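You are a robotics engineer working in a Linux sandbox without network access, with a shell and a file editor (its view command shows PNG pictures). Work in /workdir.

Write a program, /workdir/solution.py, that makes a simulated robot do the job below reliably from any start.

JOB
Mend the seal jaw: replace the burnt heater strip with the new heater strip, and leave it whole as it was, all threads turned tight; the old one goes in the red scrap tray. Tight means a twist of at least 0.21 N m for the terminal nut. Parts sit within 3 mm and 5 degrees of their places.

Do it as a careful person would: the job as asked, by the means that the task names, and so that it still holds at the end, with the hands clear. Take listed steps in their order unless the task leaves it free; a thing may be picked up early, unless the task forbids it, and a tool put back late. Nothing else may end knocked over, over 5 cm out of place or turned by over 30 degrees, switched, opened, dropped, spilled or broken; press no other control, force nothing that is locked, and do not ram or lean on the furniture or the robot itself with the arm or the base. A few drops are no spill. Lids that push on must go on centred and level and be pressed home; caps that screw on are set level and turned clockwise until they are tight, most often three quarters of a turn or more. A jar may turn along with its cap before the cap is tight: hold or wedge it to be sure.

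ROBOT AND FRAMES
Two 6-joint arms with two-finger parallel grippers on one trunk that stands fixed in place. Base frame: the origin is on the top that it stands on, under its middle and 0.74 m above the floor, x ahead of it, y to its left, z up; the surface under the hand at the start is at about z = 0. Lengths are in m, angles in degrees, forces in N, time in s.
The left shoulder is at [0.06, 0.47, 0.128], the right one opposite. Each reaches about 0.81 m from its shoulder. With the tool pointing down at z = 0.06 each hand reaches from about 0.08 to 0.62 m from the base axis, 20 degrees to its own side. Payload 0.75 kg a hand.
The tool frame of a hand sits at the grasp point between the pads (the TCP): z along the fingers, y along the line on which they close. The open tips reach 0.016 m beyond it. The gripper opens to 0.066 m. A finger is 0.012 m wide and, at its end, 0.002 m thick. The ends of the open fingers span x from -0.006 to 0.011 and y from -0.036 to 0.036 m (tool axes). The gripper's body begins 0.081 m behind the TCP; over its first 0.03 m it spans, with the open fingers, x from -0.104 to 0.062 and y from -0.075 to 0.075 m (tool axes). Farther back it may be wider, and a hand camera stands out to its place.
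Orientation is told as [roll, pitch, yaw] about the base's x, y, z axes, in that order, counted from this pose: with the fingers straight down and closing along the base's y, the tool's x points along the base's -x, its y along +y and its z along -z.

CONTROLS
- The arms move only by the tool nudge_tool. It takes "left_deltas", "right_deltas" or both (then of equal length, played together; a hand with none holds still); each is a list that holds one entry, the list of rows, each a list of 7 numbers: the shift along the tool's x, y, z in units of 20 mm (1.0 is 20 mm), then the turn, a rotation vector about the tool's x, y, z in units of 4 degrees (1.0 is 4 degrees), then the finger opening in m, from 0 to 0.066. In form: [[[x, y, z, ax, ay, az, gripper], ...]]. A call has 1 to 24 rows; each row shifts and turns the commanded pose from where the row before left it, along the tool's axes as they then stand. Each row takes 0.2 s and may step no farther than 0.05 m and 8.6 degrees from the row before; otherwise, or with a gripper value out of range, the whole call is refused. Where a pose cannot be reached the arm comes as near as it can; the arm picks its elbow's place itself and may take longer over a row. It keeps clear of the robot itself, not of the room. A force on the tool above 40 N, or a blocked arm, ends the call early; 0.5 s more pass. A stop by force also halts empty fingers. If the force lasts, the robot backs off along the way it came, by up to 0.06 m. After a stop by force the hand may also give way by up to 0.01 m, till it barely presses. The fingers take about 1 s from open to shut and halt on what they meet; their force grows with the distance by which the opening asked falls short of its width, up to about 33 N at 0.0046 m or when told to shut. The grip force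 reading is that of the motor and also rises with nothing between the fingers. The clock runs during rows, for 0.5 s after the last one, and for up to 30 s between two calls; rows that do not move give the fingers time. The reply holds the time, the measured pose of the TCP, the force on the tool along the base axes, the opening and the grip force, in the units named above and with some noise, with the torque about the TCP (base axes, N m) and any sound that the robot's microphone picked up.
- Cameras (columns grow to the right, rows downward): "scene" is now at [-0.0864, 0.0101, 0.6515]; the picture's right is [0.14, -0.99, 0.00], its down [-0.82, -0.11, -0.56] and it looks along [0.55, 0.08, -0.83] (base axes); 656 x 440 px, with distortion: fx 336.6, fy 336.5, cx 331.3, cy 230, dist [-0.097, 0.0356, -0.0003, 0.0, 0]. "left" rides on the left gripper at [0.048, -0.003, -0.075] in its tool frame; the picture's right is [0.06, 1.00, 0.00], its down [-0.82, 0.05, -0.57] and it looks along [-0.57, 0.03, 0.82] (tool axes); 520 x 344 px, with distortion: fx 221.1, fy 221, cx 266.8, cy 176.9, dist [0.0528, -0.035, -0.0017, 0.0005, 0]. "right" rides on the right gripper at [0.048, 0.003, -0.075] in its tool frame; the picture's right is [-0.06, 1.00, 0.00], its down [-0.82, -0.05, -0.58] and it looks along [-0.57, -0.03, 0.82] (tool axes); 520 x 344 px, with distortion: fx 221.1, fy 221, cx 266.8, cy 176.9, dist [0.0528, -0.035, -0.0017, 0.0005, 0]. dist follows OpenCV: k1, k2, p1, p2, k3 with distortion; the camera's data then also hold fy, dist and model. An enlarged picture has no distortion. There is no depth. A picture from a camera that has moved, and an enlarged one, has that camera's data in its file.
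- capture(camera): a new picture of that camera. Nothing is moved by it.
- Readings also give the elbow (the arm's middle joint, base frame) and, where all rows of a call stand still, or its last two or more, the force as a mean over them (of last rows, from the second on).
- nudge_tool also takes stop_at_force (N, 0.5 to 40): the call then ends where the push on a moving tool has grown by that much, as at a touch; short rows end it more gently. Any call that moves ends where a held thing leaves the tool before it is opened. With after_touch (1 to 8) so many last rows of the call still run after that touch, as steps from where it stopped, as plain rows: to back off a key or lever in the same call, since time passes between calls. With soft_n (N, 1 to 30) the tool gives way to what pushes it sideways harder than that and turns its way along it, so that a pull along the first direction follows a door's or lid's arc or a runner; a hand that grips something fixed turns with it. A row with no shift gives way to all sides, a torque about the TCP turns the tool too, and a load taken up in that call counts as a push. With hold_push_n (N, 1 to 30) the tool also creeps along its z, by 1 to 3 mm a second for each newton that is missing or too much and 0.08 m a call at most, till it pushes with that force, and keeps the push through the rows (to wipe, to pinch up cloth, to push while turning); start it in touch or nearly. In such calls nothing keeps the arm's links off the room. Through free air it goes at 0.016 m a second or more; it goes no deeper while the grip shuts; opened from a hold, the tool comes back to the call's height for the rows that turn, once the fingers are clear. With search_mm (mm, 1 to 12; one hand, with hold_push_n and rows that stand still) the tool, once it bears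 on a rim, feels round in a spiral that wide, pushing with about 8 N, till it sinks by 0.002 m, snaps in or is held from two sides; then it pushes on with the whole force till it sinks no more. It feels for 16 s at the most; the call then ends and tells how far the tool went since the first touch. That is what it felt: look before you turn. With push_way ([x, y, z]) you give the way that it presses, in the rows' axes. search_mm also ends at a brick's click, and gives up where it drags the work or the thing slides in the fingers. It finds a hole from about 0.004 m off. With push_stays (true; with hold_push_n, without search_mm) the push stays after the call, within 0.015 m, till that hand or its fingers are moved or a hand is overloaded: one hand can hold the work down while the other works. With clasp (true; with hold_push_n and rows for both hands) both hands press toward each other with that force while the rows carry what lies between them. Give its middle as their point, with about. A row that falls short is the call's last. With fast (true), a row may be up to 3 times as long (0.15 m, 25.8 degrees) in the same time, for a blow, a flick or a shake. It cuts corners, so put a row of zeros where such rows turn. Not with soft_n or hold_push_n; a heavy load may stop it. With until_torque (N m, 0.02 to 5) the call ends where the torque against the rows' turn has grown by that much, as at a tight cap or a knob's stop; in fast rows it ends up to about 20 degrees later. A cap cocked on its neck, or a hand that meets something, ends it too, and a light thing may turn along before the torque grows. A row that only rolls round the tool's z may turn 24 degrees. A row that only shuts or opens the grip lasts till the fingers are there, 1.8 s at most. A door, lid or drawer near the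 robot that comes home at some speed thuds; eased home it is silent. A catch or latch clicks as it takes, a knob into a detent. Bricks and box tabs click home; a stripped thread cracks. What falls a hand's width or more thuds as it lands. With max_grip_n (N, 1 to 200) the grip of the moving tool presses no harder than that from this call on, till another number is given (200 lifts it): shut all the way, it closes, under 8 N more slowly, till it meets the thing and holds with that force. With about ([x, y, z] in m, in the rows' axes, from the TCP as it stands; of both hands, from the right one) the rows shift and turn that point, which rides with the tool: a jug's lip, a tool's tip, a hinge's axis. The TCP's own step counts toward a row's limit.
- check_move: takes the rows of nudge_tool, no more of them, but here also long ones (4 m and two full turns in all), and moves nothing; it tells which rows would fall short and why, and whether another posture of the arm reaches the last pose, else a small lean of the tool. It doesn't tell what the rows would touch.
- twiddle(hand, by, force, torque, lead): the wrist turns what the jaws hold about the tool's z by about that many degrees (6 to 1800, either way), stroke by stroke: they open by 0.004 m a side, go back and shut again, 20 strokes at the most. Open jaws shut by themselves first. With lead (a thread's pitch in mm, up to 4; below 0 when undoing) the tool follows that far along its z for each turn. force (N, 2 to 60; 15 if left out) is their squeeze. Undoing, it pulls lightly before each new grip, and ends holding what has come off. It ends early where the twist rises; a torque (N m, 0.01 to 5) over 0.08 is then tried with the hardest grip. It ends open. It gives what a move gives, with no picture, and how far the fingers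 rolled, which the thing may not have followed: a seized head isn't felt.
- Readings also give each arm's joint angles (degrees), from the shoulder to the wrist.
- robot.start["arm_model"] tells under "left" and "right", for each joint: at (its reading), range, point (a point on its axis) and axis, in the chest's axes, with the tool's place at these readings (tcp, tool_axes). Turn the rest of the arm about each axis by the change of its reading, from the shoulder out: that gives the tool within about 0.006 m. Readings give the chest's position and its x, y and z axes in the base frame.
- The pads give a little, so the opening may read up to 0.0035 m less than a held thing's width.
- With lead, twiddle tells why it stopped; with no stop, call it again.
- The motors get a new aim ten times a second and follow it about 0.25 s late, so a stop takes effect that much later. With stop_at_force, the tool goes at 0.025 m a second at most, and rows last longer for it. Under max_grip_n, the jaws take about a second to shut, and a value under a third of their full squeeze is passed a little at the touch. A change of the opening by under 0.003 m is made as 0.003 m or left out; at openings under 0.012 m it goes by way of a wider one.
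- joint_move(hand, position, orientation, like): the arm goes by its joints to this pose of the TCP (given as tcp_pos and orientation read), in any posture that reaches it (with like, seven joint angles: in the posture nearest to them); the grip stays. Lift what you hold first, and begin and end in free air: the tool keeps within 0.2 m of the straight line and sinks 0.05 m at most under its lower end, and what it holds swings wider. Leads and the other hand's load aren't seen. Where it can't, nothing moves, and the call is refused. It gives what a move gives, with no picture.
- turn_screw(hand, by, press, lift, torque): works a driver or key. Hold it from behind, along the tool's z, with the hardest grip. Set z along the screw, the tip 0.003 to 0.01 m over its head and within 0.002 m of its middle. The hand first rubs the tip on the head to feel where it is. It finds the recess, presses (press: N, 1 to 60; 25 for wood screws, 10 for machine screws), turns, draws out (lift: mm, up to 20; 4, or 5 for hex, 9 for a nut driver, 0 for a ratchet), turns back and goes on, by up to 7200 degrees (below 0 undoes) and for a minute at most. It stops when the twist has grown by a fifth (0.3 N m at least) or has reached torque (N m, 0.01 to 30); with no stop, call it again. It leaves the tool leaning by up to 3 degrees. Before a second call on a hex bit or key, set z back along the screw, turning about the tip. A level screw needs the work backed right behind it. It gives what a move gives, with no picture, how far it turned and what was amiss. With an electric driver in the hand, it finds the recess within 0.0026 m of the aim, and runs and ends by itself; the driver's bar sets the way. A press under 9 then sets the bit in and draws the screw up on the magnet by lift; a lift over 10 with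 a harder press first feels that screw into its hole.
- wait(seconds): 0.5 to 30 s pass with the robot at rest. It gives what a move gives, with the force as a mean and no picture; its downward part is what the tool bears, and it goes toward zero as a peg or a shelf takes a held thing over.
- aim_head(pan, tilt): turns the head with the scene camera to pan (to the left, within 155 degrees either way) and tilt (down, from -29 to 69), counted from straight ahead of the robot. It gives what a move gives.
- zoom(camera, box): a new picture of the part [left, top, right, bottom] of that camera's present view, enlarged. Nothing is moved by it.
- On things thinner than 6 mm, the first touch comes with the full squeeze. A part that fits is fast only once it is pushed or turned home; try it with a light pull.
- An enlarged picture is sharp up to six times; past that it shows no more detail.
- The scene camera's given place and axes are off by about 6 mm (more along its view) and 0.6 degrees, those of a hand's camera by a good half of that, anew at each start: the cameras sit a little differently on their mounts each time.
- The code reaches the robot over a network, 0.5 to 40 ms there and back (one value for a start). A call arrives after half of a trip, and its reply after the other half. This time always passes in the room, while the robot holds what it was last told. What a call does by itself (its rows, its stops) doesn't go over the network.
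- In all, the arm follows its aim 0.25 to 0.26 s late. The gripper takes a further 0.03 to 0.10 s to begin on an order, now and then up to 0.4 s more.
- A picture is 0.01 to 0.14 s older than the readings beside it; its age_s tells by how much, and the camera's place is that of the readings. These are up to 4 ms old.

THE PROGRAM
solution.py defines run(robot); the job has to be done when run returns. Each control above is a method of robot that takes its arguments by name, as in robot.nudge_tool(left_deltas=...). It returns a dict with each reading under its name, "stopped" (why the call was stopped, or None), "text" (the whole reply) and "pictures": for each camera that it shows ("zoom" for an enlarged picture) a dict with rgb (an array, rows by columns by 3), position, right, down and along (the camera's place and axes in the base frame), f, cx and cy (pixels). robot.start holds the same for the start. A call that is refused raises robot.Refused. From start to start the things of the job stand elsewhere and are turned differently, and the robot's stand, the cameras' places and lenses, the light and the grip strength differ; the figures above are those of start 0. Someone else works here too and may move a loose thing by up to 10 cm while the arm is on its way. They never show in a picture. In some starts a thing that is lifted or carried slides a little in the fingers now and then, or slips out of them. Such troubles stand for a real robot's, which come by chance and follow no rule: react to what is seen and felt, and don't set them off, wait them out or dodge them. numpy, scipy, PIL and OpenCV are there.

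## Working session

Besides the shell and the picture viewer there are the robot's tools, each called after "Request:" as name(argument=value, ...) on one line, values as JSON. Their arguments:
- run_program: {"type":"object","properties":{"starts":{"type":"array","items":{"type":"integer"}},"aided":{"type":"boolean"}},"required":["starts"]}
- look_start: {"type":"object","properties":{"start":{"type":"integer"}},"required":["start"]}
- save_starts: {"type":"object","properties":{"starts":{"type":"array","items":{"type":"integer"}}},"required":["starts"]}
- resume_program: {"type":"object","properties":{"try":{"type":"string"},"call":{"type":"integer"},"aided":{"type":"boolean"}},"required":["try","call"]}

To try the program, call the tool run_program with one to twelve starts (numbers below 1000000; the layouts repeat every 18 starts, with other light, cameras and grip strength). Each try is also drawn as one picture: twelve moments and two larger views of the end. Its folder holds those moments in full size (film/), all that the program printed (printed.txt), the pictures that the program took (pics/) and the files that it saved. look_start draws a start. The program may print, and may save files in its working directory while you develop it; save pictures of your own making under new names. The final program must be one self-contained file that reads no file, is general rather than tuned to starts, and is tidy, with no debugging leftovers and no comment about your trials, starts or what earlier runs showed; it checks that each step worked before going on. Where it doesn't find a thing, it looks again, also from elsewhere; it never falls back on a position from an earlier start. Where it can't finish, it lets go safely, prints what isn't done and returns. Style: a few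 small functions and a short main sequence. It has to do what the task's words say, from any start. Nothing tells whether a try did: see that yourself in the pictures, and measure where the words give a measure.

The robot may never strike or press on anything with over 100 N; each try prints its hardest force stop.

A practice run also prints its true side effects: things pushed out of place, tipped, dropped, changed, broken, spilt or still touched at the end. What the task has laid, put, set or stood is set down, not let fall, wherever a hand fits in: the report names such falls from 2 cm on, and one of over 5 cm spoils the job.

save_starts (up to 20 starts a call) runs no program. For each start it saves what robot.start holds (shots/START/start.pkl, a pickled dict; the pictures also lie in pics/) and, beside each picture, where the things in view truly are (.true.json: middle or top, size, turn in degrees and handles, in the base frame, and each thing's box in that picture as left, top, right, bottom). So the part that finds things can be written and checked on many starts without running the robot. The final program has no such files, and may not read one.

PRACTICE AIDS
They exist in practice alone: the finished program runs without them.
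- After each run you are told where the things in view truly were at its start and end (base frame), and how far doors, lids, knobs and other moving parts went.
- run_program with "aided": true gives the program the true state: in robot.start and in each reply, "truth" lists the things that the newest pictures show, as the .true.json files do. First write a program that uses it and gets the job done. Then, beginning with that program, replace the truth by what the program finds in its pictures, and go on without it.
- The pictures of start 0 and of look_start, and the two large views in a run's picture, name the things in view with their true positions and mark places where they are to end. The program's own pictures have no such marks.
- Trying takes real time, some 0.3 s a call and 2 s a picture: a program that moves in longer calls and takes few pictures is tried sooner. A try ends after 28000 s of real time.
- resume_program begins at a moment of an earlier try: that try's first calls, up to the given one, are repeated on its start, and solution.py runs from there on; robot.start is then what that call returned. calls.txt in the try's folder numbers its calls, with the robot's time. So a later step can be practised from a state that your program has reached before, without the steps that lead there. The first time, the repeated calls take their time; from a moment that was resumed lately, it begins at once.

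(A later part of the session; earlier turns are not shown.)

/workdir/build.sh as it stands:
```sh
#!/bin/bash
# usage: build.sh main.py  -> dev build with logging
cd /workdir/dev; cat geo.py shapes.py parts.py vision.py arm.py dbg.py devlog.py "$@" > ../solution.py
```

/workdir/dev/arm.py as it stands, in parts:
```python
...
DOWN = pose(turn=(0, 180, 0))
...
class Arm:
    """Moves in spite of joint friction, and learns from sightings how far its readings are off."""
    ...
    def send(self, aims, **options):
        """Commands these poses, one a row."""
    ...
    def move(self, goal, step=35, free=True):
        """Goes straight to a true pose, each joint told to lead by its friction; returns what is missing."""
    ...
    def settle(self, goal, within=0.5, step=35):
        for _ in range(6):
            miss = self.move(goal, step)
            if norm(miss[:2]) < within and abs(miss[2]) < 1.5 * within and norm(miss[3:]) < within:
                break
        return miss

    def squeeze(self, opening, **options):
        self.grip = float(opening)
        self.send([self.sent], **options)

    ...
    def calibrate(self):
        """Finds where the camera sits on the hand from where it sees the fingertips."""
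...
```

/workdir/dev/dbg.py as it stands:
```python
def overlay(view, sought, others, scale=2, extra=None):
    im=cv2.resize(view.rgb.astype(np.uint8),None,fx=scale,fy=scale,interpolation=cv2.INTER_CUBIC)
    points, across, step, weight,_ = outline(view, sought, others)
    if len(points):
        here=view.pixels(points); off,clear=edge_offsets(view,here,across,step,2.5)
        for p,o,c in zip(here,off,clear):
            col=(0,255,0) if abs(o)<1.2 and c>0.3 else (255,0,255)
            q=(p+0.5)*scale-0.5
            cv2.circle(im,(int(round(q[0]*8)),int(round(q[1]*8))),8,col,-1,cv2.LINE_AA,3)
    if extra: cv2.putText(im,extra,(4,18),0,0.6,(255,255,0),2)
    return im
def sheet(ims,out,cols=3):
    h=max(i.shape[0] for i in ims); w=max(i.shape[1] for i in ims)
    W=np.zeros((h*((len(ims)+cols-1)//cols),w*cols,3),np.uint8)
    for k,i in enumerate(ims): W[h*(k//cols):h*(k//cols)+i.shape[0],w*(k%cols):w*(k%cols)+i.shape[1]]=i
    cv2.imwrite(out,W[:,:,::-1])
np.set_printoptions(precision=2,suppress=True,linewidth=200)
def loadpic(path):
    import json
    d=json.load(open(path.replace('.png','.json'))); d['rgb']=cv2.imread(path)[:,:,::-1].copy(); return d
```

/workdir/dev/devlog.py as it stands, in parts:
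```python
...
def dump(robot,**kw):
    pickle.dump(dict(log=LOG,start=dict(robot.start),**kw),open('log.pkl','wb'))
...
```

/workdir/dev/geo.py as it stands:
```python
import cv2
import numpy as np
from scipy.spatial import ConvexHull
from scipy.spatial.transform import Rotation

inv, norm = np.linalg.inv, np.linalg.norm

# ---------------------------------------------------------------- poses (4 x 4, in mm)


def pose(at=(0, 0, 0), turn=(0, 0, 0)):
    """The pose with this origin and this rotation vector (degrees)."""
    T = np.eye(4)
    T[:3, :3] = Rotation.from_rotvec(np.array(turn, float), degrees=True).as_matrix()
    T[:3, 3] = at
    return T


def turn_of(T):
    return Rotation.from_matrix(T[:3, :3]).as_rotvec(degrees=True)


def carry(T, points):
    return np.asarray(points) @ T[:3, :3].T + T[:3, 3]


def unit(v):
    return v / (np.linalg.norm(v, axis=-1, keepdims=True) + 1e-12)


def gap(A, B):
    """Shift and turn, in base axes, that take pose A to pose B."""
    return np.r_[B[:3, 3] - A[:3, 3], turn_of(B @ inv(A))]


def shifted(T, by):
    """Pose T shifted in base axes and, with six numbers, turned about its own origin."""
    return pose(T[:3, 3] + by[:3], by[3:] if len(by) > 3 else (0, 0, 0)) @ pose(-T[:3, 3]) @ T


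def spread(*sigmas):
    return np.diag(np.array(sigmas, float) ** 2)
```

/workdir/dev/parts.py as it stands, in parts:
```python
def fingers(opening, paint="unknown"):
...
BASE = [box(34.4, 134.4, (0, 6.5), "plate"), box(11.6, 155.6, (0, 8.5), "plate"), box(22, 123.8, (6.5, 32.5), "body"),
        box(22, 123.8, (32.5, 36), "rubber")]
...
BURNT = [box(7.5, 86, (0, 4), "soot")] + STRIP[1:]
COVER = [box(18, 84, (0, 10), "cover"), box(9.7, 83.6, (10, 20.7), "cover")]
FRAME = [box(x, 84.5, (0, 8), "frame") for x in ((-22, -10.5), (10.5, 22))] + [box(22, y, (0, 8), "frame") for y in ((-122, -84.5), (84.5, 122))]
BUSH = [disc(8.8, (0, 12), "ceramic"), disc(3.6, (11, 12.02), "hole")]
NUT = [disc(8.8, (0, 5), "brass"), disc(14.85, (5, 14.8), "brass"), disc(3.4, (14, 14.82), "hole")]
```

```bash
cd /workdir; ls; ls dev runs; cat dev/build.sh; wc -l dev/*.py
```

```text
build.sh
dev
montage.py
pics
runs
shots
solution.py
start0
dev:
arm.py
arm0.py
ba.py
ba1.pkl
ba2.pkl
dbg.py
devlog.py
e1.py
exp_base.py
geo.py
items1.pkl
items2.pkl
parts.py
shapes.py
t1.py
t2.py
t3.py
t4.py
t5.py
t6.py
t7.py
t8.py
vision.py

runs:
002_start1
003_start1
004_start4
005_start4
005_start7
006_start4
007_start4
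008_start4
  143 dev/arm.py
   78 dev/arm0.py
   55 dev/ba.py
   20 dev/dbg.py
   16 dev/devlog.py
   20 dev/e1.py
   36 dev/exp_base.py
   44 dev/geo.py
   20 dev/parts.py
   38 dev/shapes.py
   26 dev/t1.py
   32 dev/t2.py
   36 dev/t3.py
   19 dev/t4.py
   32 dev/t5.py
   16 dev/t6.py
   16 dev/t7.py
   19 dev/t8.py
  171 dev/vision.py
  837 totalcat: dev/build.sh: No such file or directory
```

```bash
cd /workdir/dev; cat geo.py shapes.py parts.py vision.py
```

```text
import cv2
import numpy as np
from scipy.spatial import ConvexHull
from scipy.spatial.transform import Rotation

inv, norm = np.linalg.inv, np.linalg.norm

# ---------------------------------------------------------------- poses (4 x 4, in mm)


def pose(at=(0, 0, 0), turn=(0, 0, 0)):
    """The pose with this origin and this rotation vector (degrees)."""
    T = np.eye(4)
    T[:3, :3] = Rotation.from_rotvec(np.array(turn, float), degrees=True).as_matrix()
    T[:3, 3] = at
    return T


def turn_of(T):
    return Rotation.from_matrix(T[:3, :3]).as_rotvec(degrees=True)


def carry(T, points):
    return np.asarray(points) @ T[:3, :3].T + T[:3, 3]


def unit(v):
    return v / (np.linalg.norm(v, axis=-1, keepdims=True) + 1e-12)


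def gap(A, B):
    """Shift and turn, in base axes, that take pose A to pose B."""
    return np.r_[B[:3, 3] - A[:3, 3], turn_of(B @ inv(A))]


def shifted(T, by):
    """Pose T shifted in base axes and, with six numbers, turned about its own origin."""
    return pose(T[:3, 3] + by[:3], by[3:] if len(by) > 3 else (0, 0, 0)) @ pose(-T[:3, 3]) @ T


def spread(*sigmas):
    return np.diag(np.array(sigmas, float) ** 2)


# ---------------------------------------------------------------- shapes of the things

PAINTS = dict(table=(150, 165, 155), plate=(62, 66, 76), body=(135, 135, 135), rubber=(115, 48, 42),
              frame=(46, 47, 50), cover=(170, 128, 78), brass=(160, 122, 28), hole=(50, 36, 10),
              ceramic=(160, 160, 152), steel=(165, 165, 170), mica=(205, 198, 180), soot=(60, 50, 42),
              tray=(170, 45, 45), finger=(30, 30, 30), unknown=(1, 1, 1))
PAINT = {name: k for k, name in enumerate(PAINTS)}


class Solid:
    """A convex piece of one colour: its bounding planes and points along its edges."""

    def __init__(self, corners, paint):
        corners = np.array(corners, float)
        self.paint = PAINT[paint]
        planes = ConvexHull(corners).equations
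        self.planes = planes[np.unique(planes.round(4) + 0.0, axis=0, return_index=True)[1]]
        on = (abs(corners @ self.planes[:, :3].T + self.planes[:, 3]) < 1e-3).astype(int)
        points, ways = [], []
        for a, b in zip(*np.nonzero(np.triu(on @ on.T >= 2, 1))):
            n = int(np.ceil(norm(corners[b] - corners[a]) / 2))
            points += [corners[a] + (corners[b] - corners[a]) * (k + 0.5) / n for k in range(n)]
            ways += [(corners[b] - corners[a]) / n] * n
        self.points, self.ways = np.array(points), np.array(ways)


def box(x, y, z, paint):
    """A box; x and y are half sizes or (from, to)."""
    x, y = [(-v, v) if np.isscalar(v) else v for v in (x, y)]
    return Solid([(a, b, c) for a in x for b in y for c in z], paint)


def disc(radius, z, paint, y=0, top=None):
    """An upright cylinder, or a cone that narrows to the radius top."""
    turns = np.arange(24) * np.pi / 12
    return Solid([(r * np.cos(a), y + r * np.sin(a), h) for a in turns
                  for r, h in zip((radius, top or radius), z)], paint)


def fingers(opening, paint="unknown"):
    tip = [(x, y, 16) for x in (-1, 9) for y in (0, 1.4)] + [(x, y, -30) for x in (-17.7, 18.5) for y in (4.7, 21)]
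    root = [(x, y, z) for x, z in ((-20, -22), (22, -22), (-30, -60), (26, -60)) for y in (4, 60)]
    if paint == "unknown":
        tip = [(x + np.sign(x - 4), y + (1 if y in (1.4, 21) else -0.7), z + 1) for x, y, z in tip]
    return [Solid([(x, side * (opening / 2 + y), z) for x, y, z in corners], colour)
            for side in (-1, 1) for corners, colour in ((tip, paint), (root, "unknown"))]


BASE = [box(34.4, 134.4, (0, 6.5), "plate"), box(11.6, 155.6, (0, 8.5), "plate"), box(22, 123.8, (6.5, 32.5), "body"),
        box(22, 123.8, (32.5, 36), "rubber")]
BASE += [s for y in (-1, 1) for s in (disc(4.5, (8.5, 10.5), "steel", 146 * y), disc(3, (36, 72), "steel", 100 * y))]
STRIP = [box(7.5, 86, (0, 4), "mica")] + [s for y in (-100, 100) for s in (box(11, (y - 14, y + 14), (0, 10), "brass"), disc(3.5, (9, 10.02), "hole", y))]
BURNT = [box(7.5, 86, (0, 4), "soot")] + STRIP[1:]
COVER = [box(18, 84, (0, 10), "cover"), box(9.7, 83.6, (10, 20.7), "cover")]
FRAME = [box(x, 84.5, (0, 8), "frame") for x in ((-22, -10.5), (10.5, 22))] + [box(22, y, (0, 8), "frame") for y in ((-122, -84.5), (84.5, 122))]
BUSH = [disc(8.8, (0, 12), "ceramic"), disc(3.6, (11, 12.02), "hole")]
NUT = [disc(8.8, (0, 5), "brass"), disc(14.85, (5, 14.8), "brass"), disc(3.4, (14, 14.82), "hole")]

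# ---------------------------------------------------------------- fitting shapes to pictures

def tones(rgb):
    """Brightness and two hues, on a logarithmic scale so that steps do not depend on the light."""
    mix = np.array([[0.35, 0.55, 0.1], [1.3, -1.3, 0], [0.5, 0.5, -1]], np.float32)
    return np.log(np.asarray(rgb, np.float32) + 14) @ mix.T


GAMMA = 2.2
TONES = tones(list(PAINTS.values()))


class View:
    """A picture with its lens."""

    def __init__(self, picture):
        self.rgb = np.asarray(picture["rgb"], np.float32)
        self.f = np.array([picture["f"], picture.get("fy", picture["f"])])
        self.centre = np.array([picture["cx"], picture["cy"]])
        self.dist = np.array(picture.get("dist", np.zeros(5)), float)
        self.told = pose(np.array(picture["position"]) * 1000)
        axes = np.array([picture["right"], picture["down"], picture["along"]]).T
        self.told[:3, :3] = Rotation.from_matrix(axes).as_matrix()
        self.tones = tones(self.rgb)

    def pixels(self, points):
        """Where points given in the camera's axes appear."""
        x, y = (points[..., :2] / np.maximum(points[..., 2:], 1)).T
        k1, k2, p1, p2, k3 = self.dist
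        r = np.minimum(x * x + y * y, 2.0)
        scale = 1 + r * (k1 + r * (k2 + r * k3))
        bent = [x * scale + 2 * p1 * x * y + p2 * (r + 2 * x * x),
                y * scale + 2 * p2 * x * y + p1 * (r + 2 * y * y)]
        return np.array(bent).T * self.f + self.centre

    def rays(self, pixels):
        lens = np.array([[self.f[0], 0, self.centre[0]], [0, self.f[1], self.centre[1]], [0, 0, 1]])
        flat = cv2.undistortPoints(np.array(pixels, float).reshape(-1, 1, 2), lens, self.dist)[:, 0]
        return np.c_[flat, np.ones(len(flat))]

    def shows(self, points, margin=4):
        at = self.pixels(points)
        inside = (at > margin).all(-1) & (at < np.array(self.rgb.shape[1::-1]) - 1 - margin).all(-1)
        return inside & (points[..., 2] > 20) & (norm(points[..., :2], axis=-1) < 1.1 * points[..., 2])


def sample(image, at):
    at = np.ascontiguousarray(at, np.float32)
    return cv2.remap(image, at, None, cv2.INTER_LINEAR, borderMode=cv2.BORDER_REPLICATE)


def cast(rays, things):
    """Depth and paint of what each ray from the camera meets first; things are (shape, pose)."""
    depth, paint = np.full(len(rays), 1e4), np.full(len(rays), PAINT["table"])
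    for shape, T in things:
        back = inv(T)
        local = (rays @ back[:3, :3].T).astype(np.float32)
        for solid in shape:
            normals = solid.planes[:, :3].astype(np.float32)
            rate = normals @ local.T + np.float32(1e-9)
            t = -(normals @ back[:3, 3] + solid.planes[:, 3]).astype(np.float32)[:, None] / rate
            enter, leave = np.where(rate < 0, t, -1e9).max(0), np.where(rate > 0, t, 1e9).min(0)
            hit = (enter < leave) & (enter > 0) & (enter < depth)
            depth[hit], paint[hit] = enter[hit], solid.paint
    return depth, paint


def outline(view, sought, others):
    """The visible colour edges of the sought things: points, directions across them, steps of tone."""
    points = np.vstack([carry(T, s.points) for shape, T in sought for s in shape])
    ways = np.vstack([s.ways @ T[:3, :3].T for shape, T in sought for s in shape])
    keep = view.shows(points)
    points, ways = points[keep], ways[keep]
    along = view.pixels(points + ways / 2) - view.pixels(points - ways / 2)
    aside = unit(np.cross(points, ways)) * points[:, 2:] / view.f[0]
    across = unit(along[:, ::-1] * [1, -1])
    across *= np.sign(((view.pixels(points + aside) - view.pixels(points)) * across).sum(1))[:, None]
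    rays = np.vstack([points + aside * k for k in (0.15, -0.15, 2, -2)])
    depth, paint = (v.reshape(4, -1) for v in cast(unit(rays), sought + others))
    keep = (paint[0] != paint[1]) & (paint[0] == paint[2]) & (paint[1] == paint[3])
    keep &= (abs(depth[:2].min(0) - norm(points, axis=1)) < 1.5) & (paint != PAINT["unknown"]).all(0)
    step = TONES[paint[0]] - TONES[paint[1]]
    shiny = np.isin(paint[:2], [PAINT["brass"]]).any(0) & (paint[:2] != PAINT["hole"]).all(0)
    step[shiny, 0] *= 0.4
    keep &= norm(step, axis=1) > 0.3
    weight = np.minimum(norm(along, axis=1), 6) / 4
    return points[keep], across[keep], step[keep], weight[keep], paint[:2, keep]


def slopes(view, points, pivot):
    """How the points move in the picture with a shift (mm) and a turn (degrees) of the pivot."""
    local, here = carry(inv(pivot), points), view.pixels(points)
    moves = [pivot @ pose(d[:3], d[3:]) for d in np.eye(6) * 0.01]
    return here, np.stack([view.pixels(carry(M, local)) - here for M in moves], -1) / 0.01


def agreement(view, at, across, step, blur):
    """0 to 1: how well the picture at these pixels shows the expected steps of tone."""
    image = cv2.GaussianBlur(view.tones, (0, 0), blur * 0.6)
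    seen = sample(image, at + across * blur * 1.2) - sample(image, at - across * blur * 1.2)
    return np.tanh(np.maximum((seen * unit(step)).sum(-1), 0) / (0.5 * np.minimum(norm(step, axis=-1), 1)))


def search(view, sought, others, pivot, doubt):
    """Coarse search for the motion of the pivot that lays the outline on the picture."""
    rng = np.random.default_rng(0)
    points, across, step, weight, _ = outline(view, sought, others)
    if len(points) < 12:
        return np.zeros(6)
    pick = rng.choice(len(points), 200, p=weight / weight.sum())
    here, slope = slopes(view, points[pick], pivot)
    root = np.linalg.cholesky(doubt)
    slope, tries = slope @ root, rng.normal(size=(3000, 6))
    reach = np.sqrt((slope ** 2).sum((1, 2)).mean())
    for k in range(7):
        blur = max(reach * 0.25 * 0.62 ** k, 1.2)
        at = here + (tries @ slope.reshape(-1, 6).T).reshape(len(tries), -1, 2)
        score = agreement(view, at, across[pick], step[pick], blur).mean(1) - 0.004 * (tries ** 2).sum(1)
        best = tries[np.argsort(-score)[:60]]
        noise = rng.multivariate_normal(np.zeros(6), np.cov(best.T) * 0.5, 1200)
        tries = np.vstack([best, best[rng.integers(0, 60, 1200) * rng.integers(0, 2, 1200)] + noise])
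    return root @ best[0]


def edge_offsets(view, here, across, step, reach):
    """How far across each outline point the picture's own edge lies, and how clear it is."""
    t = np.arange(-reach - 1, reach + 1.01, 0.5)
    along = across[:, ::-1] * [1, -1]
    at = here[:, None] + across[:, None] * t[:, None]
    rgb = sum(sample(view.rgb, at + along[:, None] * k) for k in (-1.5, -0.5, 0.5, 1.5)) / 4
    t = t[2:-2]
    rise = ((tones(rgb[:, 4:]) - tones(rgb[:, :-4])) * unit(step)[:, None]).sum(-1)
    clear = np.tanh(np.maximum(rise, 0) / (0.4 * np.minimum(norm(step, axis=1), 1))[:, None])
    light = (rgb / 255) ** GAMMA
    slope = norm(light[:, 4:] - light[:, :-4], axis=-1)
    peak = np.zeros_like(clear, bool)
    peak[:, 1:-1] = (slope[:, 1:-1] >= slope[:, 2:]) & (slope[:, 1:-1] > slope[:, :-2])
    score = peak * clear * slope ** 0.3 * np.exp(-0.5 * (t / reach) ** 2)
    k, n = np.clip(score.argmax(1), 1, len(t) - 2), np.arange(len(here))
    a, b, c = slope[n, k - 1], slope[n, k], slope[n, k + 1]
    return t[k] + 0.25 * np.clip((a - c) / np.minimum(a - 2 * b + c, -1e-9), -1, 1), (peak * clear)[n, k]


def fit(views, sought, others, pivot, doubt, coarse=True):
    """Moves the sought things as one until their outline lies on the pictures of one camera pose.

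    All poses are in the camera's axes; doubt is the covariance of the pivot's shift and turn.
    Returns that shift and turn, the share of the outline that was found, and the doubt that is left.
    """
    x = search(views[0], sought, others, pivot, doubt) if coarse else np.zeros(6)
    for reach in (6, 4, 3, 2.5):
        moved, rows = pivot @ pose(x[:3], x[3:]), [np.zeros((0, 9))]
        now = [(shape, moved @ inv(pivot) @ T) for shape, T in sought]
        for view in views:
            points, across, step, weight, _ = outline(view, now, others)
            if len(points):
                here, slope = slopes(view, points, moved)
                off, clear = edge_offsets(view, here, across, step, reach)
                rows.append(np.c_[np.einsum("ni,nij->nj", across, slope), off, clear, weight])
        rows = np.vstack(rows)
        if len(rows) < 12:
            return np.zeros(6), 0.0, doubt
        A, (off, clear, weight), dx = rows[:, :6], rows[:, 6:].T, np.zeros(6)
        for _ in range(6):
            w = 0.5 * weight * clear / (1 + ((off - A @ dx) / (reach / 3.5)) ** 2) ** 2
            left = inv(A.T * w @ A + inv(doubt))
            dx = left @ (A.T @ (w * off) - inv(doubt) @ x)
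        step = pose(x[:3], x[3:]) @ pose(dx[:3], dx[3:])
        x = np.r_[step[:3, 3], turn_of(step)]
    return x, np.average((abs(off - A @ dx) < 1.5) & (clear > 0.3), weights=weight), left
```

```bash
cd /workdir/dev; cat arm.py dbg.py devlog.py e1.py
```

```text
# ---------------------------------------------------------------- an arm with its camera

DOWN = pose(turn=(0, 180, 0))
JOINTS = [0, 1, 3, 4, 5, 6]


class Arm:
    """Moves in spite of joint friction, and learns from sightings how far its readings are off."""

    def __init__(self, robot, side):
        self.robot, self.side, self.sign = robot, side, 1 if side == "left" else -1
        model, chest = robot.start["arm_model"][side], np.array(robot.start["chest position"])
        self.rest = np.array(model["at"])[JOINTS]
        self.axes = unit(np.array(model["axis"])[JOINTS])
        self.points = (np.array(model["point"])[JOINTS] + chest) * 1000
        self.zero = pose((np.array(model["tcp"]) + chest) * 1000)
        self.zero[:3, :3] = Rotation.from_matrix(np.array(model["tool_axes"]).T).as_matrix()
        self.lag = np.array([[-0.18, -1.0, -0.4, -0.1, -0.28, -0.3], [0.1, 0.45, 0.42, 0.2, 0.15, 0.2]])
        self.error = np.zeros(14)
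        self.doubt = spread(0.7, 0.7, 0.7, 2, 2, 3, 0.5, 0.5, 6, 6, 3, 0.6, 0.6, 0.6)
        self.note(robot.start)
        self.sent, self.grip = self.read, 66.0
        self.mount = self.told_mount = inv(self.read) @ View(robot.start["pictures"][side]).told

    def chain(self, q):
        """The tool's pose at these joint angles, its Jacobian, and the weight on shoulder and elbow."""
        T, axes, points = np.eye(4), [], []
        for axis, point, angle in zip(self.axes, self.points, q - self.rest):
            axes.append(T[:3, :3] @ axis)
            points.append(carry(T, point))
            T = T @ pose(point, axis * angle) @ pose(-point)
        T = T @ self.zero
        J = np.c_[np.cross(axes, T[:3, 3] - points) * np.pi / 180, axes].T
        return T, J, J[2, 1:3] / 8

    def true(self, q):
        """The tool's true pose at these readings, and how it depends on the errors.

        The errors are six joint offsets, two sags, a shift of the arm's foot and one of its tool.
        """
        load = self.chain(q)[2]
        T, J, _ = self.chain(q + self.error[:6] + np.r_[0, self.error[6:8] * load, 0, 0, 0])
        T = pose(self.error[8:11]) @ T @ pose(self.error[11:])
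        return T, np.c_[J, J[:, 1:3] * load, np.eye(6, 3), np.eye(6, 3) @ T[:3, :3]]

    def solve(self, goal, q, model):
        """The joint angles near q at which the model gives this pose; None if there are none."""
        for _ in range(25):
            T, J = model(q)[:2]
            step = np.linalg.lstsq(J[:, :6], gap(T, goal), rcond=1e-6)[0]
            q = q + step * min(1, 15 / (abs(step).max() + 1e-9))
            if abs(step).max() < 0.005:
                return q
        return None

    @property
    def tool(self):
        return self.true(self.q)[0]

    def note(self, reply):
        self.reply, self.opening = reply, reply[self.side + "_opening"] * 1000
        turn = Rotation.from_euler("xyz", reply[self.side + "_orientation"], degrees=True)
        self.read = pose(np.array(reply[self.side + "_tcp_pos"]) * 1000, turn.as_rotvec(degrees=True)) @ DOWN
        q = np.array(reply[self.side + "_joint angles"])[JOINTS]
        exact = self.solve(self.read, q, self.chain)
        self.q = q if exact is None else exact

    def send(self, aims, **options):
        """Commands these poses, one a row."""
        for k in range(0, len(aims), 24):
            steps = [inv(a) @ b for a, b in zip([self.sent] + aims[k:], aims[k:k + 24])]
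            rows = [[*map(float, np.r_[s[:3, 3] / 20, turn_of(s) / 4]), self.grip / 1000] for s in steps]
            self.sent = aims[k:k + 24][-1]
            self.note(self.robot.nudge_tool(**{self.side + "_deltas": [rows]}, **options))
            if self.reply["stopped"] or "out of reach" in self.reply["text"]:
                print("!!", self.reply["text"])
                return self.regain()

    def regain(self):
        """After a move that the robot ended by itself, makes the commanded pose a known one again."""
        self.sent = self.chain(self.q + self.lag.mean(0))[0]
        angles = Rotation.from_matrix((self.sent @ DOWN)[:3, :3]).as_euler("xyz", degrees=True)
        self.note(self.robot.joint_move(hand=self.side, position=(self.sent[:3, 3] / 1000).tolist(),
                                        orientation=angles.tolist(), like=self.reply[self.side + "_joint angles"]))

    def move(self, goal, step=35, free=True):
        """Goes straight to a true pose, each joint told to lead by its friction; returns what is missing."""
        start, q, aims = self.tool, self.q, []
        whole = gap(start, goal)
        n = int(max(norm(whole[:3]) / step, norm(whole[3:]) / 6)) + 1
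        for k in range(1, n + 1):
            before, q = q, self.solve(shifted(start, whole * k / n), q, self.true)
            way = np.tanh((q - before) * n / 0.06)
            aims.append(self.chain(q + self.lag.mean(0) + way * (self.lag[1] - self.lag[0]) / 2)[0])
        self.send(aims + aims[-1:] * 2 + [self.chain(q + self.lag.mean(0))[0]])
        for j in np.nonzero((abs(way) > 0.8) & free)[0]:
            self.lag[int(way[j] > 0), j] += 0.4 * np.clip(q[j] - self.q[j], -0.3, 0.3)
        self.doubt[:6, :6] += np.eye(6) * 0.2 ** 2 * (norm(whole[:3]) / 100 + norm(whole[3:]) / 90)
        return gap(self.tool, goal)

    def settle(self, goal, within=0.5, step=35):
        for _ in range(6):
            miss = self.move(goal, step)
            if norm(miss[:2]) < within and abs(miss[2]) < 1.5 * within and norm(miss[3:]) < within:
                break
        return miss

    def squeeze(self, opening, **options):
        self.grip = float(opening)
        self.send([self.sent], **options)

    def picture(self, box=None):
        reply = self.robot.zoom(camera=self.side, box=box) if box else self.robot.capture(camera=self.side)
        view = View(next(iter(reply["pictures"].values())))
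        q = self.solve(view.told @ inv(self.told_mount), self.q, self.chain)
        self.q = self.q if q is None else q
        return view

    def calibrate(self):
        """Finds where the camera sits on the hand from where it sees the fingertips."""
        views = [self.picture(), self.picture([150, 90, 380, 242])]
        hand = inv(self.mount)
        x, share, _ = fit(views, [(fingers(self.opening, "finger"), hand)], [], hand, spread(3, 3, 3, 0.3, 0.3, 0.3))
        if share > 0.75:
            self.mount = inv(hand @ pose(x[:3], x[3:]))
        return share > 0.75

    def sight(self, views, fixed, others, near):
        """Corrects the arm's errors by pictures of fixed things round the point near."""
        tool, H = self.true(self.q)
        to_camera, pivot = inv(tool @ self.mount), pose(near)
        H = np.block([[np.eye(3), np.cross(near - tool[:3, 3], np.eye(3)).T * -np.pi / 180],
                      [np.zeros((3, 3)), np.eye(3)]]) @ -H
        doubt = H @ self.doubt @ H.T + spread(0.2, 0.2, 0.3, 0.3, 0.3, 0.1)
        seen = [[(shape, to_camera @ T) for shape, T in group] for group in (fixed, others)]
        x, share, left = fit(views, *seen, to_camera @ pivot, doubt)
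        DEBUG(self, "sight", views, seen, to_camera @ pivot, x, share, left)
        if share > 0.6:
            gain = self.doubt @ H.T @ inv(doubt)
            self.error = self.error + gain @ x
            self.doubt = self.doubt - gain @ (doubt - left) @ gain.T
        return share > 0.6

def overlay(view, sought, others, scale=2, extra=None):
    im=cv2.resize(view.rgb.astype(np.uint8),None,fx=scale,fy=scale,interpolation=cv2.INTER_CUBIC)
    points, across, step, weight,_ = outline(view, sought, others)
    if len(points):
        here=view.pixels(points); off,clear=edge_offsets(view,here,across,step,2.5)
        for p,o,c in zip(here,off,clear):
            col=(0,255,0) if abs(o)<1.2 and c>0.3 else (255,0,255)
            q=(p+0.5)*scale-0.5
            cv2.circle(im,(int(round(q[0]*8)),int(round(q[1]*8))),8,col,-1,cv2.LINE_AA,3)
    if extra: cv2.putText(im,extra,(4,18),0,0.6,(255,255,0),2)
    return im
def sheet(ims,out,cols=3):
    h=max(i.shape[0] for i in ims); w=max(i.shape[1] for i in ims)
    W=np.zeros((h*((len(ims)+cols-1)//cols),w*cols,3),np.uint8)
    for k,i in enumerate(ims): W[h*(k//cols):h*(k//cols)+i.shape[0],w*(k%cols):w*(k%cols)+i.shape[1]]=i
    cv2.imwrite(out,W[:,:,::-1])
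np.set_printoptions(precision=2,suppress=True,linewidth=200)
def loadpic(path):
    import json
    d=json.load(open(path.replace('.png','.json'))); d['rgb']=cv2.imread(path)[:,:,::-1].copy(); return d
import pickle
LOG=[]; SHEET=[]
def DEBUG(arm,tag,views,seen,pivot,x,share,left):
    M=pivot@pose(x[:3],x[3:])@inv(pivot)
    print(f'  [{len(LOG)}] t={arm.reply["time"] if arm else 0} {tag} share {share:.2f} x',x,'sd',np.sqrt(np.diag(left)))
    LOG.append(dict(tag=tag,side=arm and arm.side,views=[dict(v.__dict__,rgb=v.rgb.astype(np.uint8),tones=None) for v in views],
        seen=[[(NAMES.get(id(s),'?'),T) for s,T in g] for g in seen],M=M,pivot=pivot,x=x,share=share,left=left,
        q=arm and arm.q,mount=arm and arm.mount,tool=arm and arm.tool,opening=arm and arm.opening))
    sheet([overlay(v,[(s,M@T) for s,T in seen[0]],seen[1],1,f'{len(LOG)-1} {tag} {share:.2f}') for v in views],f'fit{len(LOG)-1:03d}.jpg',len(views))
def dump(robot,**kw):
    pickle.dump(dict(log=LOG,start=dict(robot.start),**kw),open('log.pkl','wb'))
def truth(r,*names):
    for t in r.get('truth') or []:
        if any(n in t['name'] for n in names) and 'centre' in t: print('     truth',t['name'],t['centre'],t['yaw'],t['tilt'])
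def said(r): return [l for l in r['text'].split('\n') if not l.startswith(('left_','right_','chest','head'))]
NAMES={id(v):k for k,v in globals().items() if k.isupper() and isinstance(v,list) and v and isinstance(v[0],Solid)}
def hand(at,yaw): return pose(at,(0,0,yaw))@DOWN
def run(robot):
    R=Arm(robot,'right'); L=Arm(robot,'left')
    J=np.array([t for t in robot.start['truth'] if t['name']=='clamp frame'][0]['centre'])*[1000,1000,0]
    W={'base':(BASE,pose(J)),'strip':(BURNT,pose(J+[0,0,36])),'cover':(COVER,pose(J+[0,0,36])),'frame':(FRAME,pose(J+[0,0,46]))}
    for s in (-1,1): W['bush',s]=(BUSH,pose(J+[0,100*s,54])); W['nut',s]=(NUT,pose(J+[0,100*s,66]))
    def sight(A,near,zoom=[170,60,360,300]):
        return A.sight([A.picture(),A.picture(zoom)],list(W.values()),[(fingers(A.opening),A.tool)],near)
    L.move(hand([250,360,250],0)); R.move(hand([250,-360,250],0))
    A=R;s=-1; N=J+[0,100*s,66]
    A.move(hand(N+[0,0,100],-90*s)); print(A.calibrate(),A.mount[:3,3])
    sight(A,N); A.move(hand(N+[0,0,50],-90*s)); sight(A,N); print(A.error)
    G=hand(N+[0,0,19],-90*s); print(A.settle(G)); sight(A,N); print(A.settle(G)); print(A.error)
    for k in range(8):
        r=robot.twiddle(hand=A.side,by=-360,force=25,torque=1.0,lead=-1.0); A.note(r)
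        print(said(r),r['stopped'],gap(G,A.tool),A.opening,r['right_grip_force'])
        r=robot.capture(camera=A.side); truth(r,'nut')
        if 'off' in r['text'] or 'off' in A.reply['text']: break
    A.regain(); print(said(A.reply),gap(G,A.tool),A.opening)
    dump(robot)
```

```bash
cd /workdir; cat build.sh; cat runs/008_start4/printed.txt | cut -c1-600; cat runs/008_start4/calls.txt | tail -30 | cut -c1-250; ls runs/008_start4 runs/008_start4/film
```

```text
#!/bin/bash
# usage: build.sh main.py  -> dev build with logging
cd /workdir/dev; cat geo.py shapes.py parts.py vision.py arm.py dbg.py devlog.py "$@" > ../solution.py
True [ 41.01   1.3  -68.73]
  [0] t=9.1 sight share 0.97 x [-1.67  3.96  2.31  0.64  0.11  1.83] sd [0.12 0.16 0.5  0.15 0.12 0.06]
  [1] t=12.3 sight share 0.96 x [ 0.02 -0.8  -0.91  0.24 -0.   -0.04] sd [0.07 0.11 0.27 0.09 0.08 0.04]
[-0.09  0.08  0.04 -0.49  0.43  1.79 -0.03 -0.04  0.31  0.52 -0.4  -0.01 -0.    0.02]
[0.33 1.47 1.41 0.14 0.06 0.07]
  [2] t=21.6 sight share 0.94 x [ 0.05 -0.12 -0.59  0.26 -0.03 -0.01] sd [0.06 0.07 0.18 0.09 0.07 0.04]
[-0.02  0.22  0.2   0.03  0.05  0.05]
[-0.07  0.    0.07 -0.54  0.54  1.82 -0.03 -0.06  0.54  1.14 -0.18 -0.01 -0.    0.01]
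['time: 69.9', 'fingers rolled: -123.0', 'strokes: 5', 'stopped: the arm has no room for the strokes'] the arm has no room for the strokes [ -1.48  -0.74  -0.29  -0.44  -0.03 136.25] 29.1 22.9
     truth terminal nut [0.25, 0.05, 0.073] -90.0 0
     truth terminal nut [0.25, -0.15, 0.074] 35.0 0
['time: 139.3', 'fingers rolled: -41.0', 'strokes: 4'] None [ -1.75   0.57 -11.43  -1.66   0.42 114.55] 65.69999999999999 0.1
     truth terminal nut [0.25, 0.05, 0.073] -90.0 0
     truth terminal nut [0.25, -0.15, 0.074] 73.0 0
['time: 205.2', 'fingers rolled: -247.0', 'strokes: 5'] None [ -1.94  -1.13 -11.73  -2.22   0.28 124.24] 63.2 0.0
     truth terminal nut [0.25, 0.05, 0.073] -90.0 0
     truth terminal nut [0.25, -0.15, 0.075] -45.0 0
['time: 280.4', 'fingers rolled: -320.0', 'strokes: 4'] None [ -0.02  -0.04 -10.79  -2.21   1.39 121.43] 66.0 0.1
     truth terminal nut [0.25, 0.05, 0.073] -90.0 0
     truth terminal nut [0.25, -0.15, 0.075] -84.0 0
['time: 372.7', 'fingers rolled: -360.0', 'strokes: 5'] None [  6.44 -15.54 -13.46  -4.17   3.55 124.89] 63.5 0.1
     truth terminal nut [0.25, 0.05, 0.073] -90.0 0
     truth terminal nut [0.25, -0.15, 0.076] -74.0 0
['time: 437.5', 'fingers rolled: -15.0', 'strokes: 3'] None [ -6.12  -2.81 -10.58  -3.85   2.63 105.98] 65.4 0.1
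     truth terminal nut [0.25, 0.05, 0.073] -90.0 0
     truth terminal nut [0.25, -0.15, 0.076] -57.0 0
['time: 483.7', 'fingers rolled: -63.0', 'strokes: 4', 'stopped: the arm has no room for the strokes'] the arm has no room for the strokes [ -2.82  -1.92 -10.29  -4.17   3.08 125.48] 25.7 22.4
     truth terminal nut [0.25, 0.05, 0.073] -90.0 0
     truth terminal nut [0.25, -0.15, 0.077] 5.0 0
['time: 555.7', 'fingers rolled: -360.0', 'strokes: 5'] None [ -0.34  -0.33 -10.71  -3.96   2.94 132.79] 66.0 0.0
     truth terminal nut [0.25, 0.05, 0.073] -90.0 0
     truth terminal nut [0.25, -0.15, 0.078] -16.0 0
['time: 556.5'] [ -0.54  -0.03 -10.82  -3.77   2.73 132.79] 66.0
8 12.3 s nudge_tool
9 12.3 s capture
10 12.3 s zoom
11 14.9 s nudge_tool
12 16.2 s nudge_tool
13 17.6 s nudge_tool
14 18.9 s nudge_tool
15 20.2 s nudge_tool
16 21.6 s nudge_tool
17 21.6 s capture
18 21.6 s zoom
19 23.9 s nudge_tool
20 25.2 s nudge_tool
21 69.9 s twiddle
22 70.0 s capture
23 139.3 s twiddle
24 139.3 s capture
25 205.2 s twiddle
26 205.3 s capture
27 280.4 s twiddle
28 280.5 s capture
29 372.7 s twiddle
30 372.7 s capture
31 437.5 s twiddle
32 437.6 s capture
33 483.7 s twiddle
34 483.7 s capture
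35 555.7 s twiddle
36 555.8 s capture
37 556.5 s joint_move
runs/008_start4:
calls.txt
film
film.png
fit000.jpg
fit001.jpg
fit002.jpg
log.pkl
pics
printed.txt
solution.py

runs/008_start4/film:
00_0s.png
01_9s.png
02_15s.png
03_25s.png
04_70s.png
05_139s.png
06_205s.png
07_280s.png
08_373s.png
09_484s.png
10_556s.png
11_557s.png
```

View /workdir/runs/008_start4/film.png

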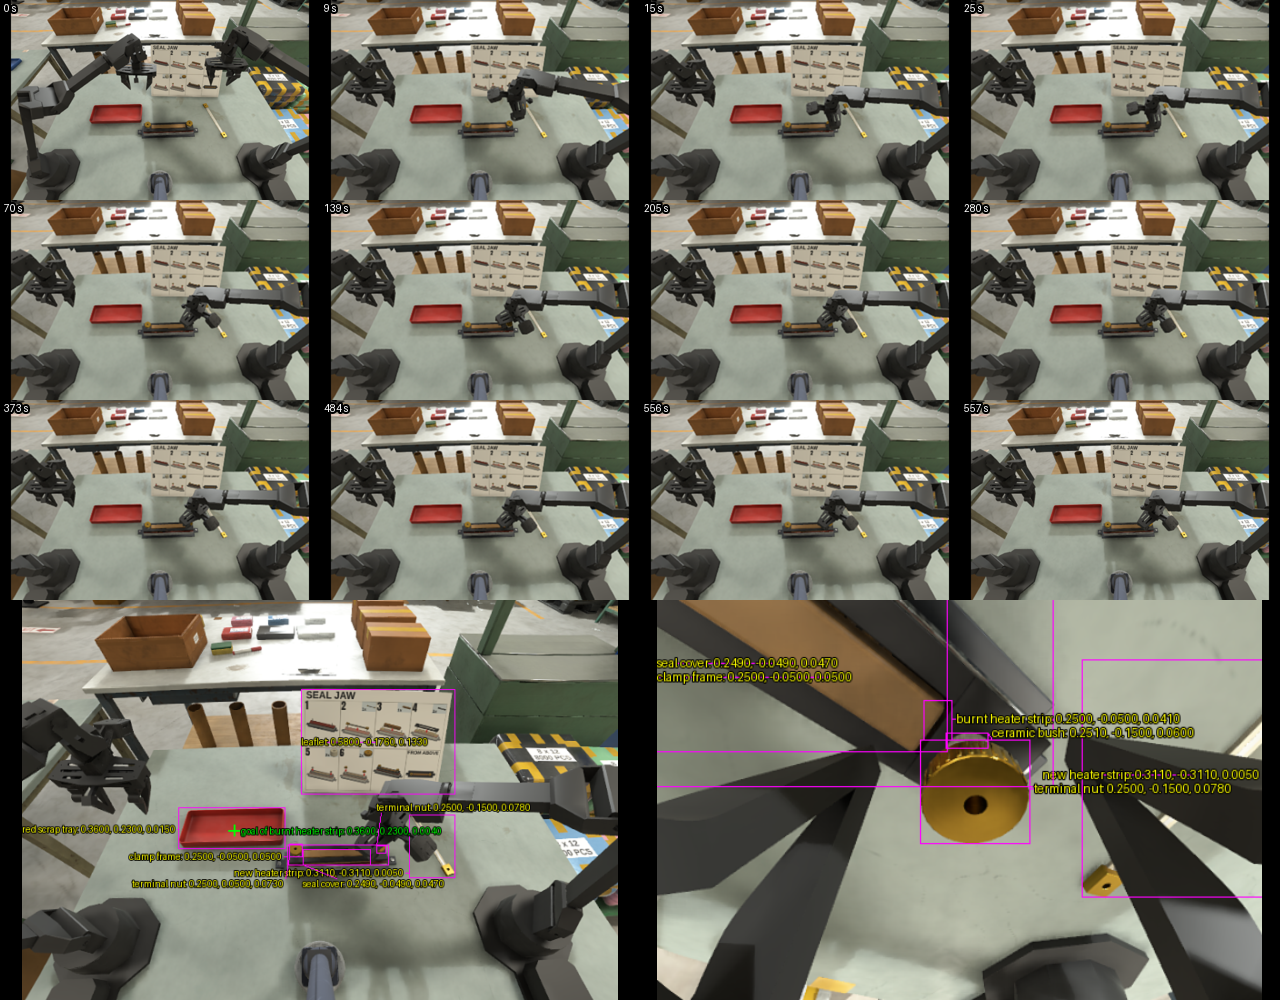

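```bash
cd /workdir/dev; python3 - <<'E'
s=open('arm.py').read()
s=s.replace("rows = [[*map(float, np.r_[s[:3, 3] / 20, turn_of(s) / 4]), self.grip / 1000] for s in steps]","rows = [np.r_[s[:3, 3] / 20, turn_of(s) / 4, self.grip / 1000].round(7).tolist() for s in steps]")
s=s.replace("""    def picture(self""","""    def roll(self, by, **options):
        \"\"\"Turns the hand on its last joint, counterclockwise as seen from above.\"\"\"
        n = int(abs(by) / 23) + 1
        self.send([self.sent @ pose(turn=(0, 0, -by * (k + 1) / n)) for k in range(n)], **options)

    def picture(self""")
open('arm.py','w').write(s)
E
cat > e2.py <<'E'
import time
def hand(at,yaw): return pose(at,(0,0,yaw))@DOWN
def run(robot):
    t0=time.time()
    R=Arm(robot,'right'); L=Arm(robot,'left')
    J=np.array([t for t in robot.start['truth'] if t['name']=='clamp frame'][0]['centre'])*[1000,1000,0]
    W={'base':(BASE,pose(J)),'strip':(BURNT,pose(J+[0,0,36])),'cover':(COVER,pose(J+[0,0,36])),'frame':(FRAME,pose(J+[0,0,46]))}
    for s in (-1,1): W['bush',s]=(BUSH,pose(J+[0,100*s,54])); W['nut',s]=(NUT,pose(J+[0,100*s,66]))
    def sight(A,near,zoom=[170,60,360,300]):
        return A.sight([A.picture(),A.picture(zoom)],list(W.values()),[(fingers(A.opening),A.tool)],near)
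    L.move(hand([250,360,250],0)); R.move(hand([250,-360,250],0))
    A=R;s=-1; N=J+[0,100*s,66]
    A.move(hand(N+[0,0,100],-90*s)); print(A.calibrate(),A.mount[:3,3])
    sight(A,N); A.move(hand(N+[0,0,50],-90*s)); sight(A,N); print(A.error)
    A.roll(-180); sight(A,N)
    A.squeeze(42)
    z=0
    for k in range(22):
        G=hand(N+[0,0,18+z],-90); m=A.settle(G,0.8)
        A.squeeze(0); g1=gap(G,A.tool); op=A.opening
        A.roll(216); g2=gap(G,A.tool); f=A.reply['right_ft_force']; tq=A.reply['right_wrist_torque']
        up=A.move(shifted(A.tool,np.array([0,0,6.])),free=False)
        print(k,'t',A.reply['time'],'m',m[:3],'shut',g1[:3],round(op,1),'rolled',g2[:3],'F',f,tq[2],'up miss',up[:3])
        r=robot.capture(camera=A.side); print('      ',[(t['centre'],t['yaw']) for t in r['truth'] if 'nut' in t['name'] and t['centre'][1]*1000<J[1]])
        z+=g2[2]-g1[2]
        if up[2]<2: break
        A.move(shifted(A.tool,np.array([0,0,-0.5])),free=False)
        A.squeeze(42); A.roll(-216)
    A.move(shifted(A.tool,np.array([0,0,20.]))); A.picture(); A.picture([170,60,360,300])
    print('real',time.time()-t0)
    dump(robot)
E
cd ..; ./build.sh e2.py
```

```text
(no output)
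```

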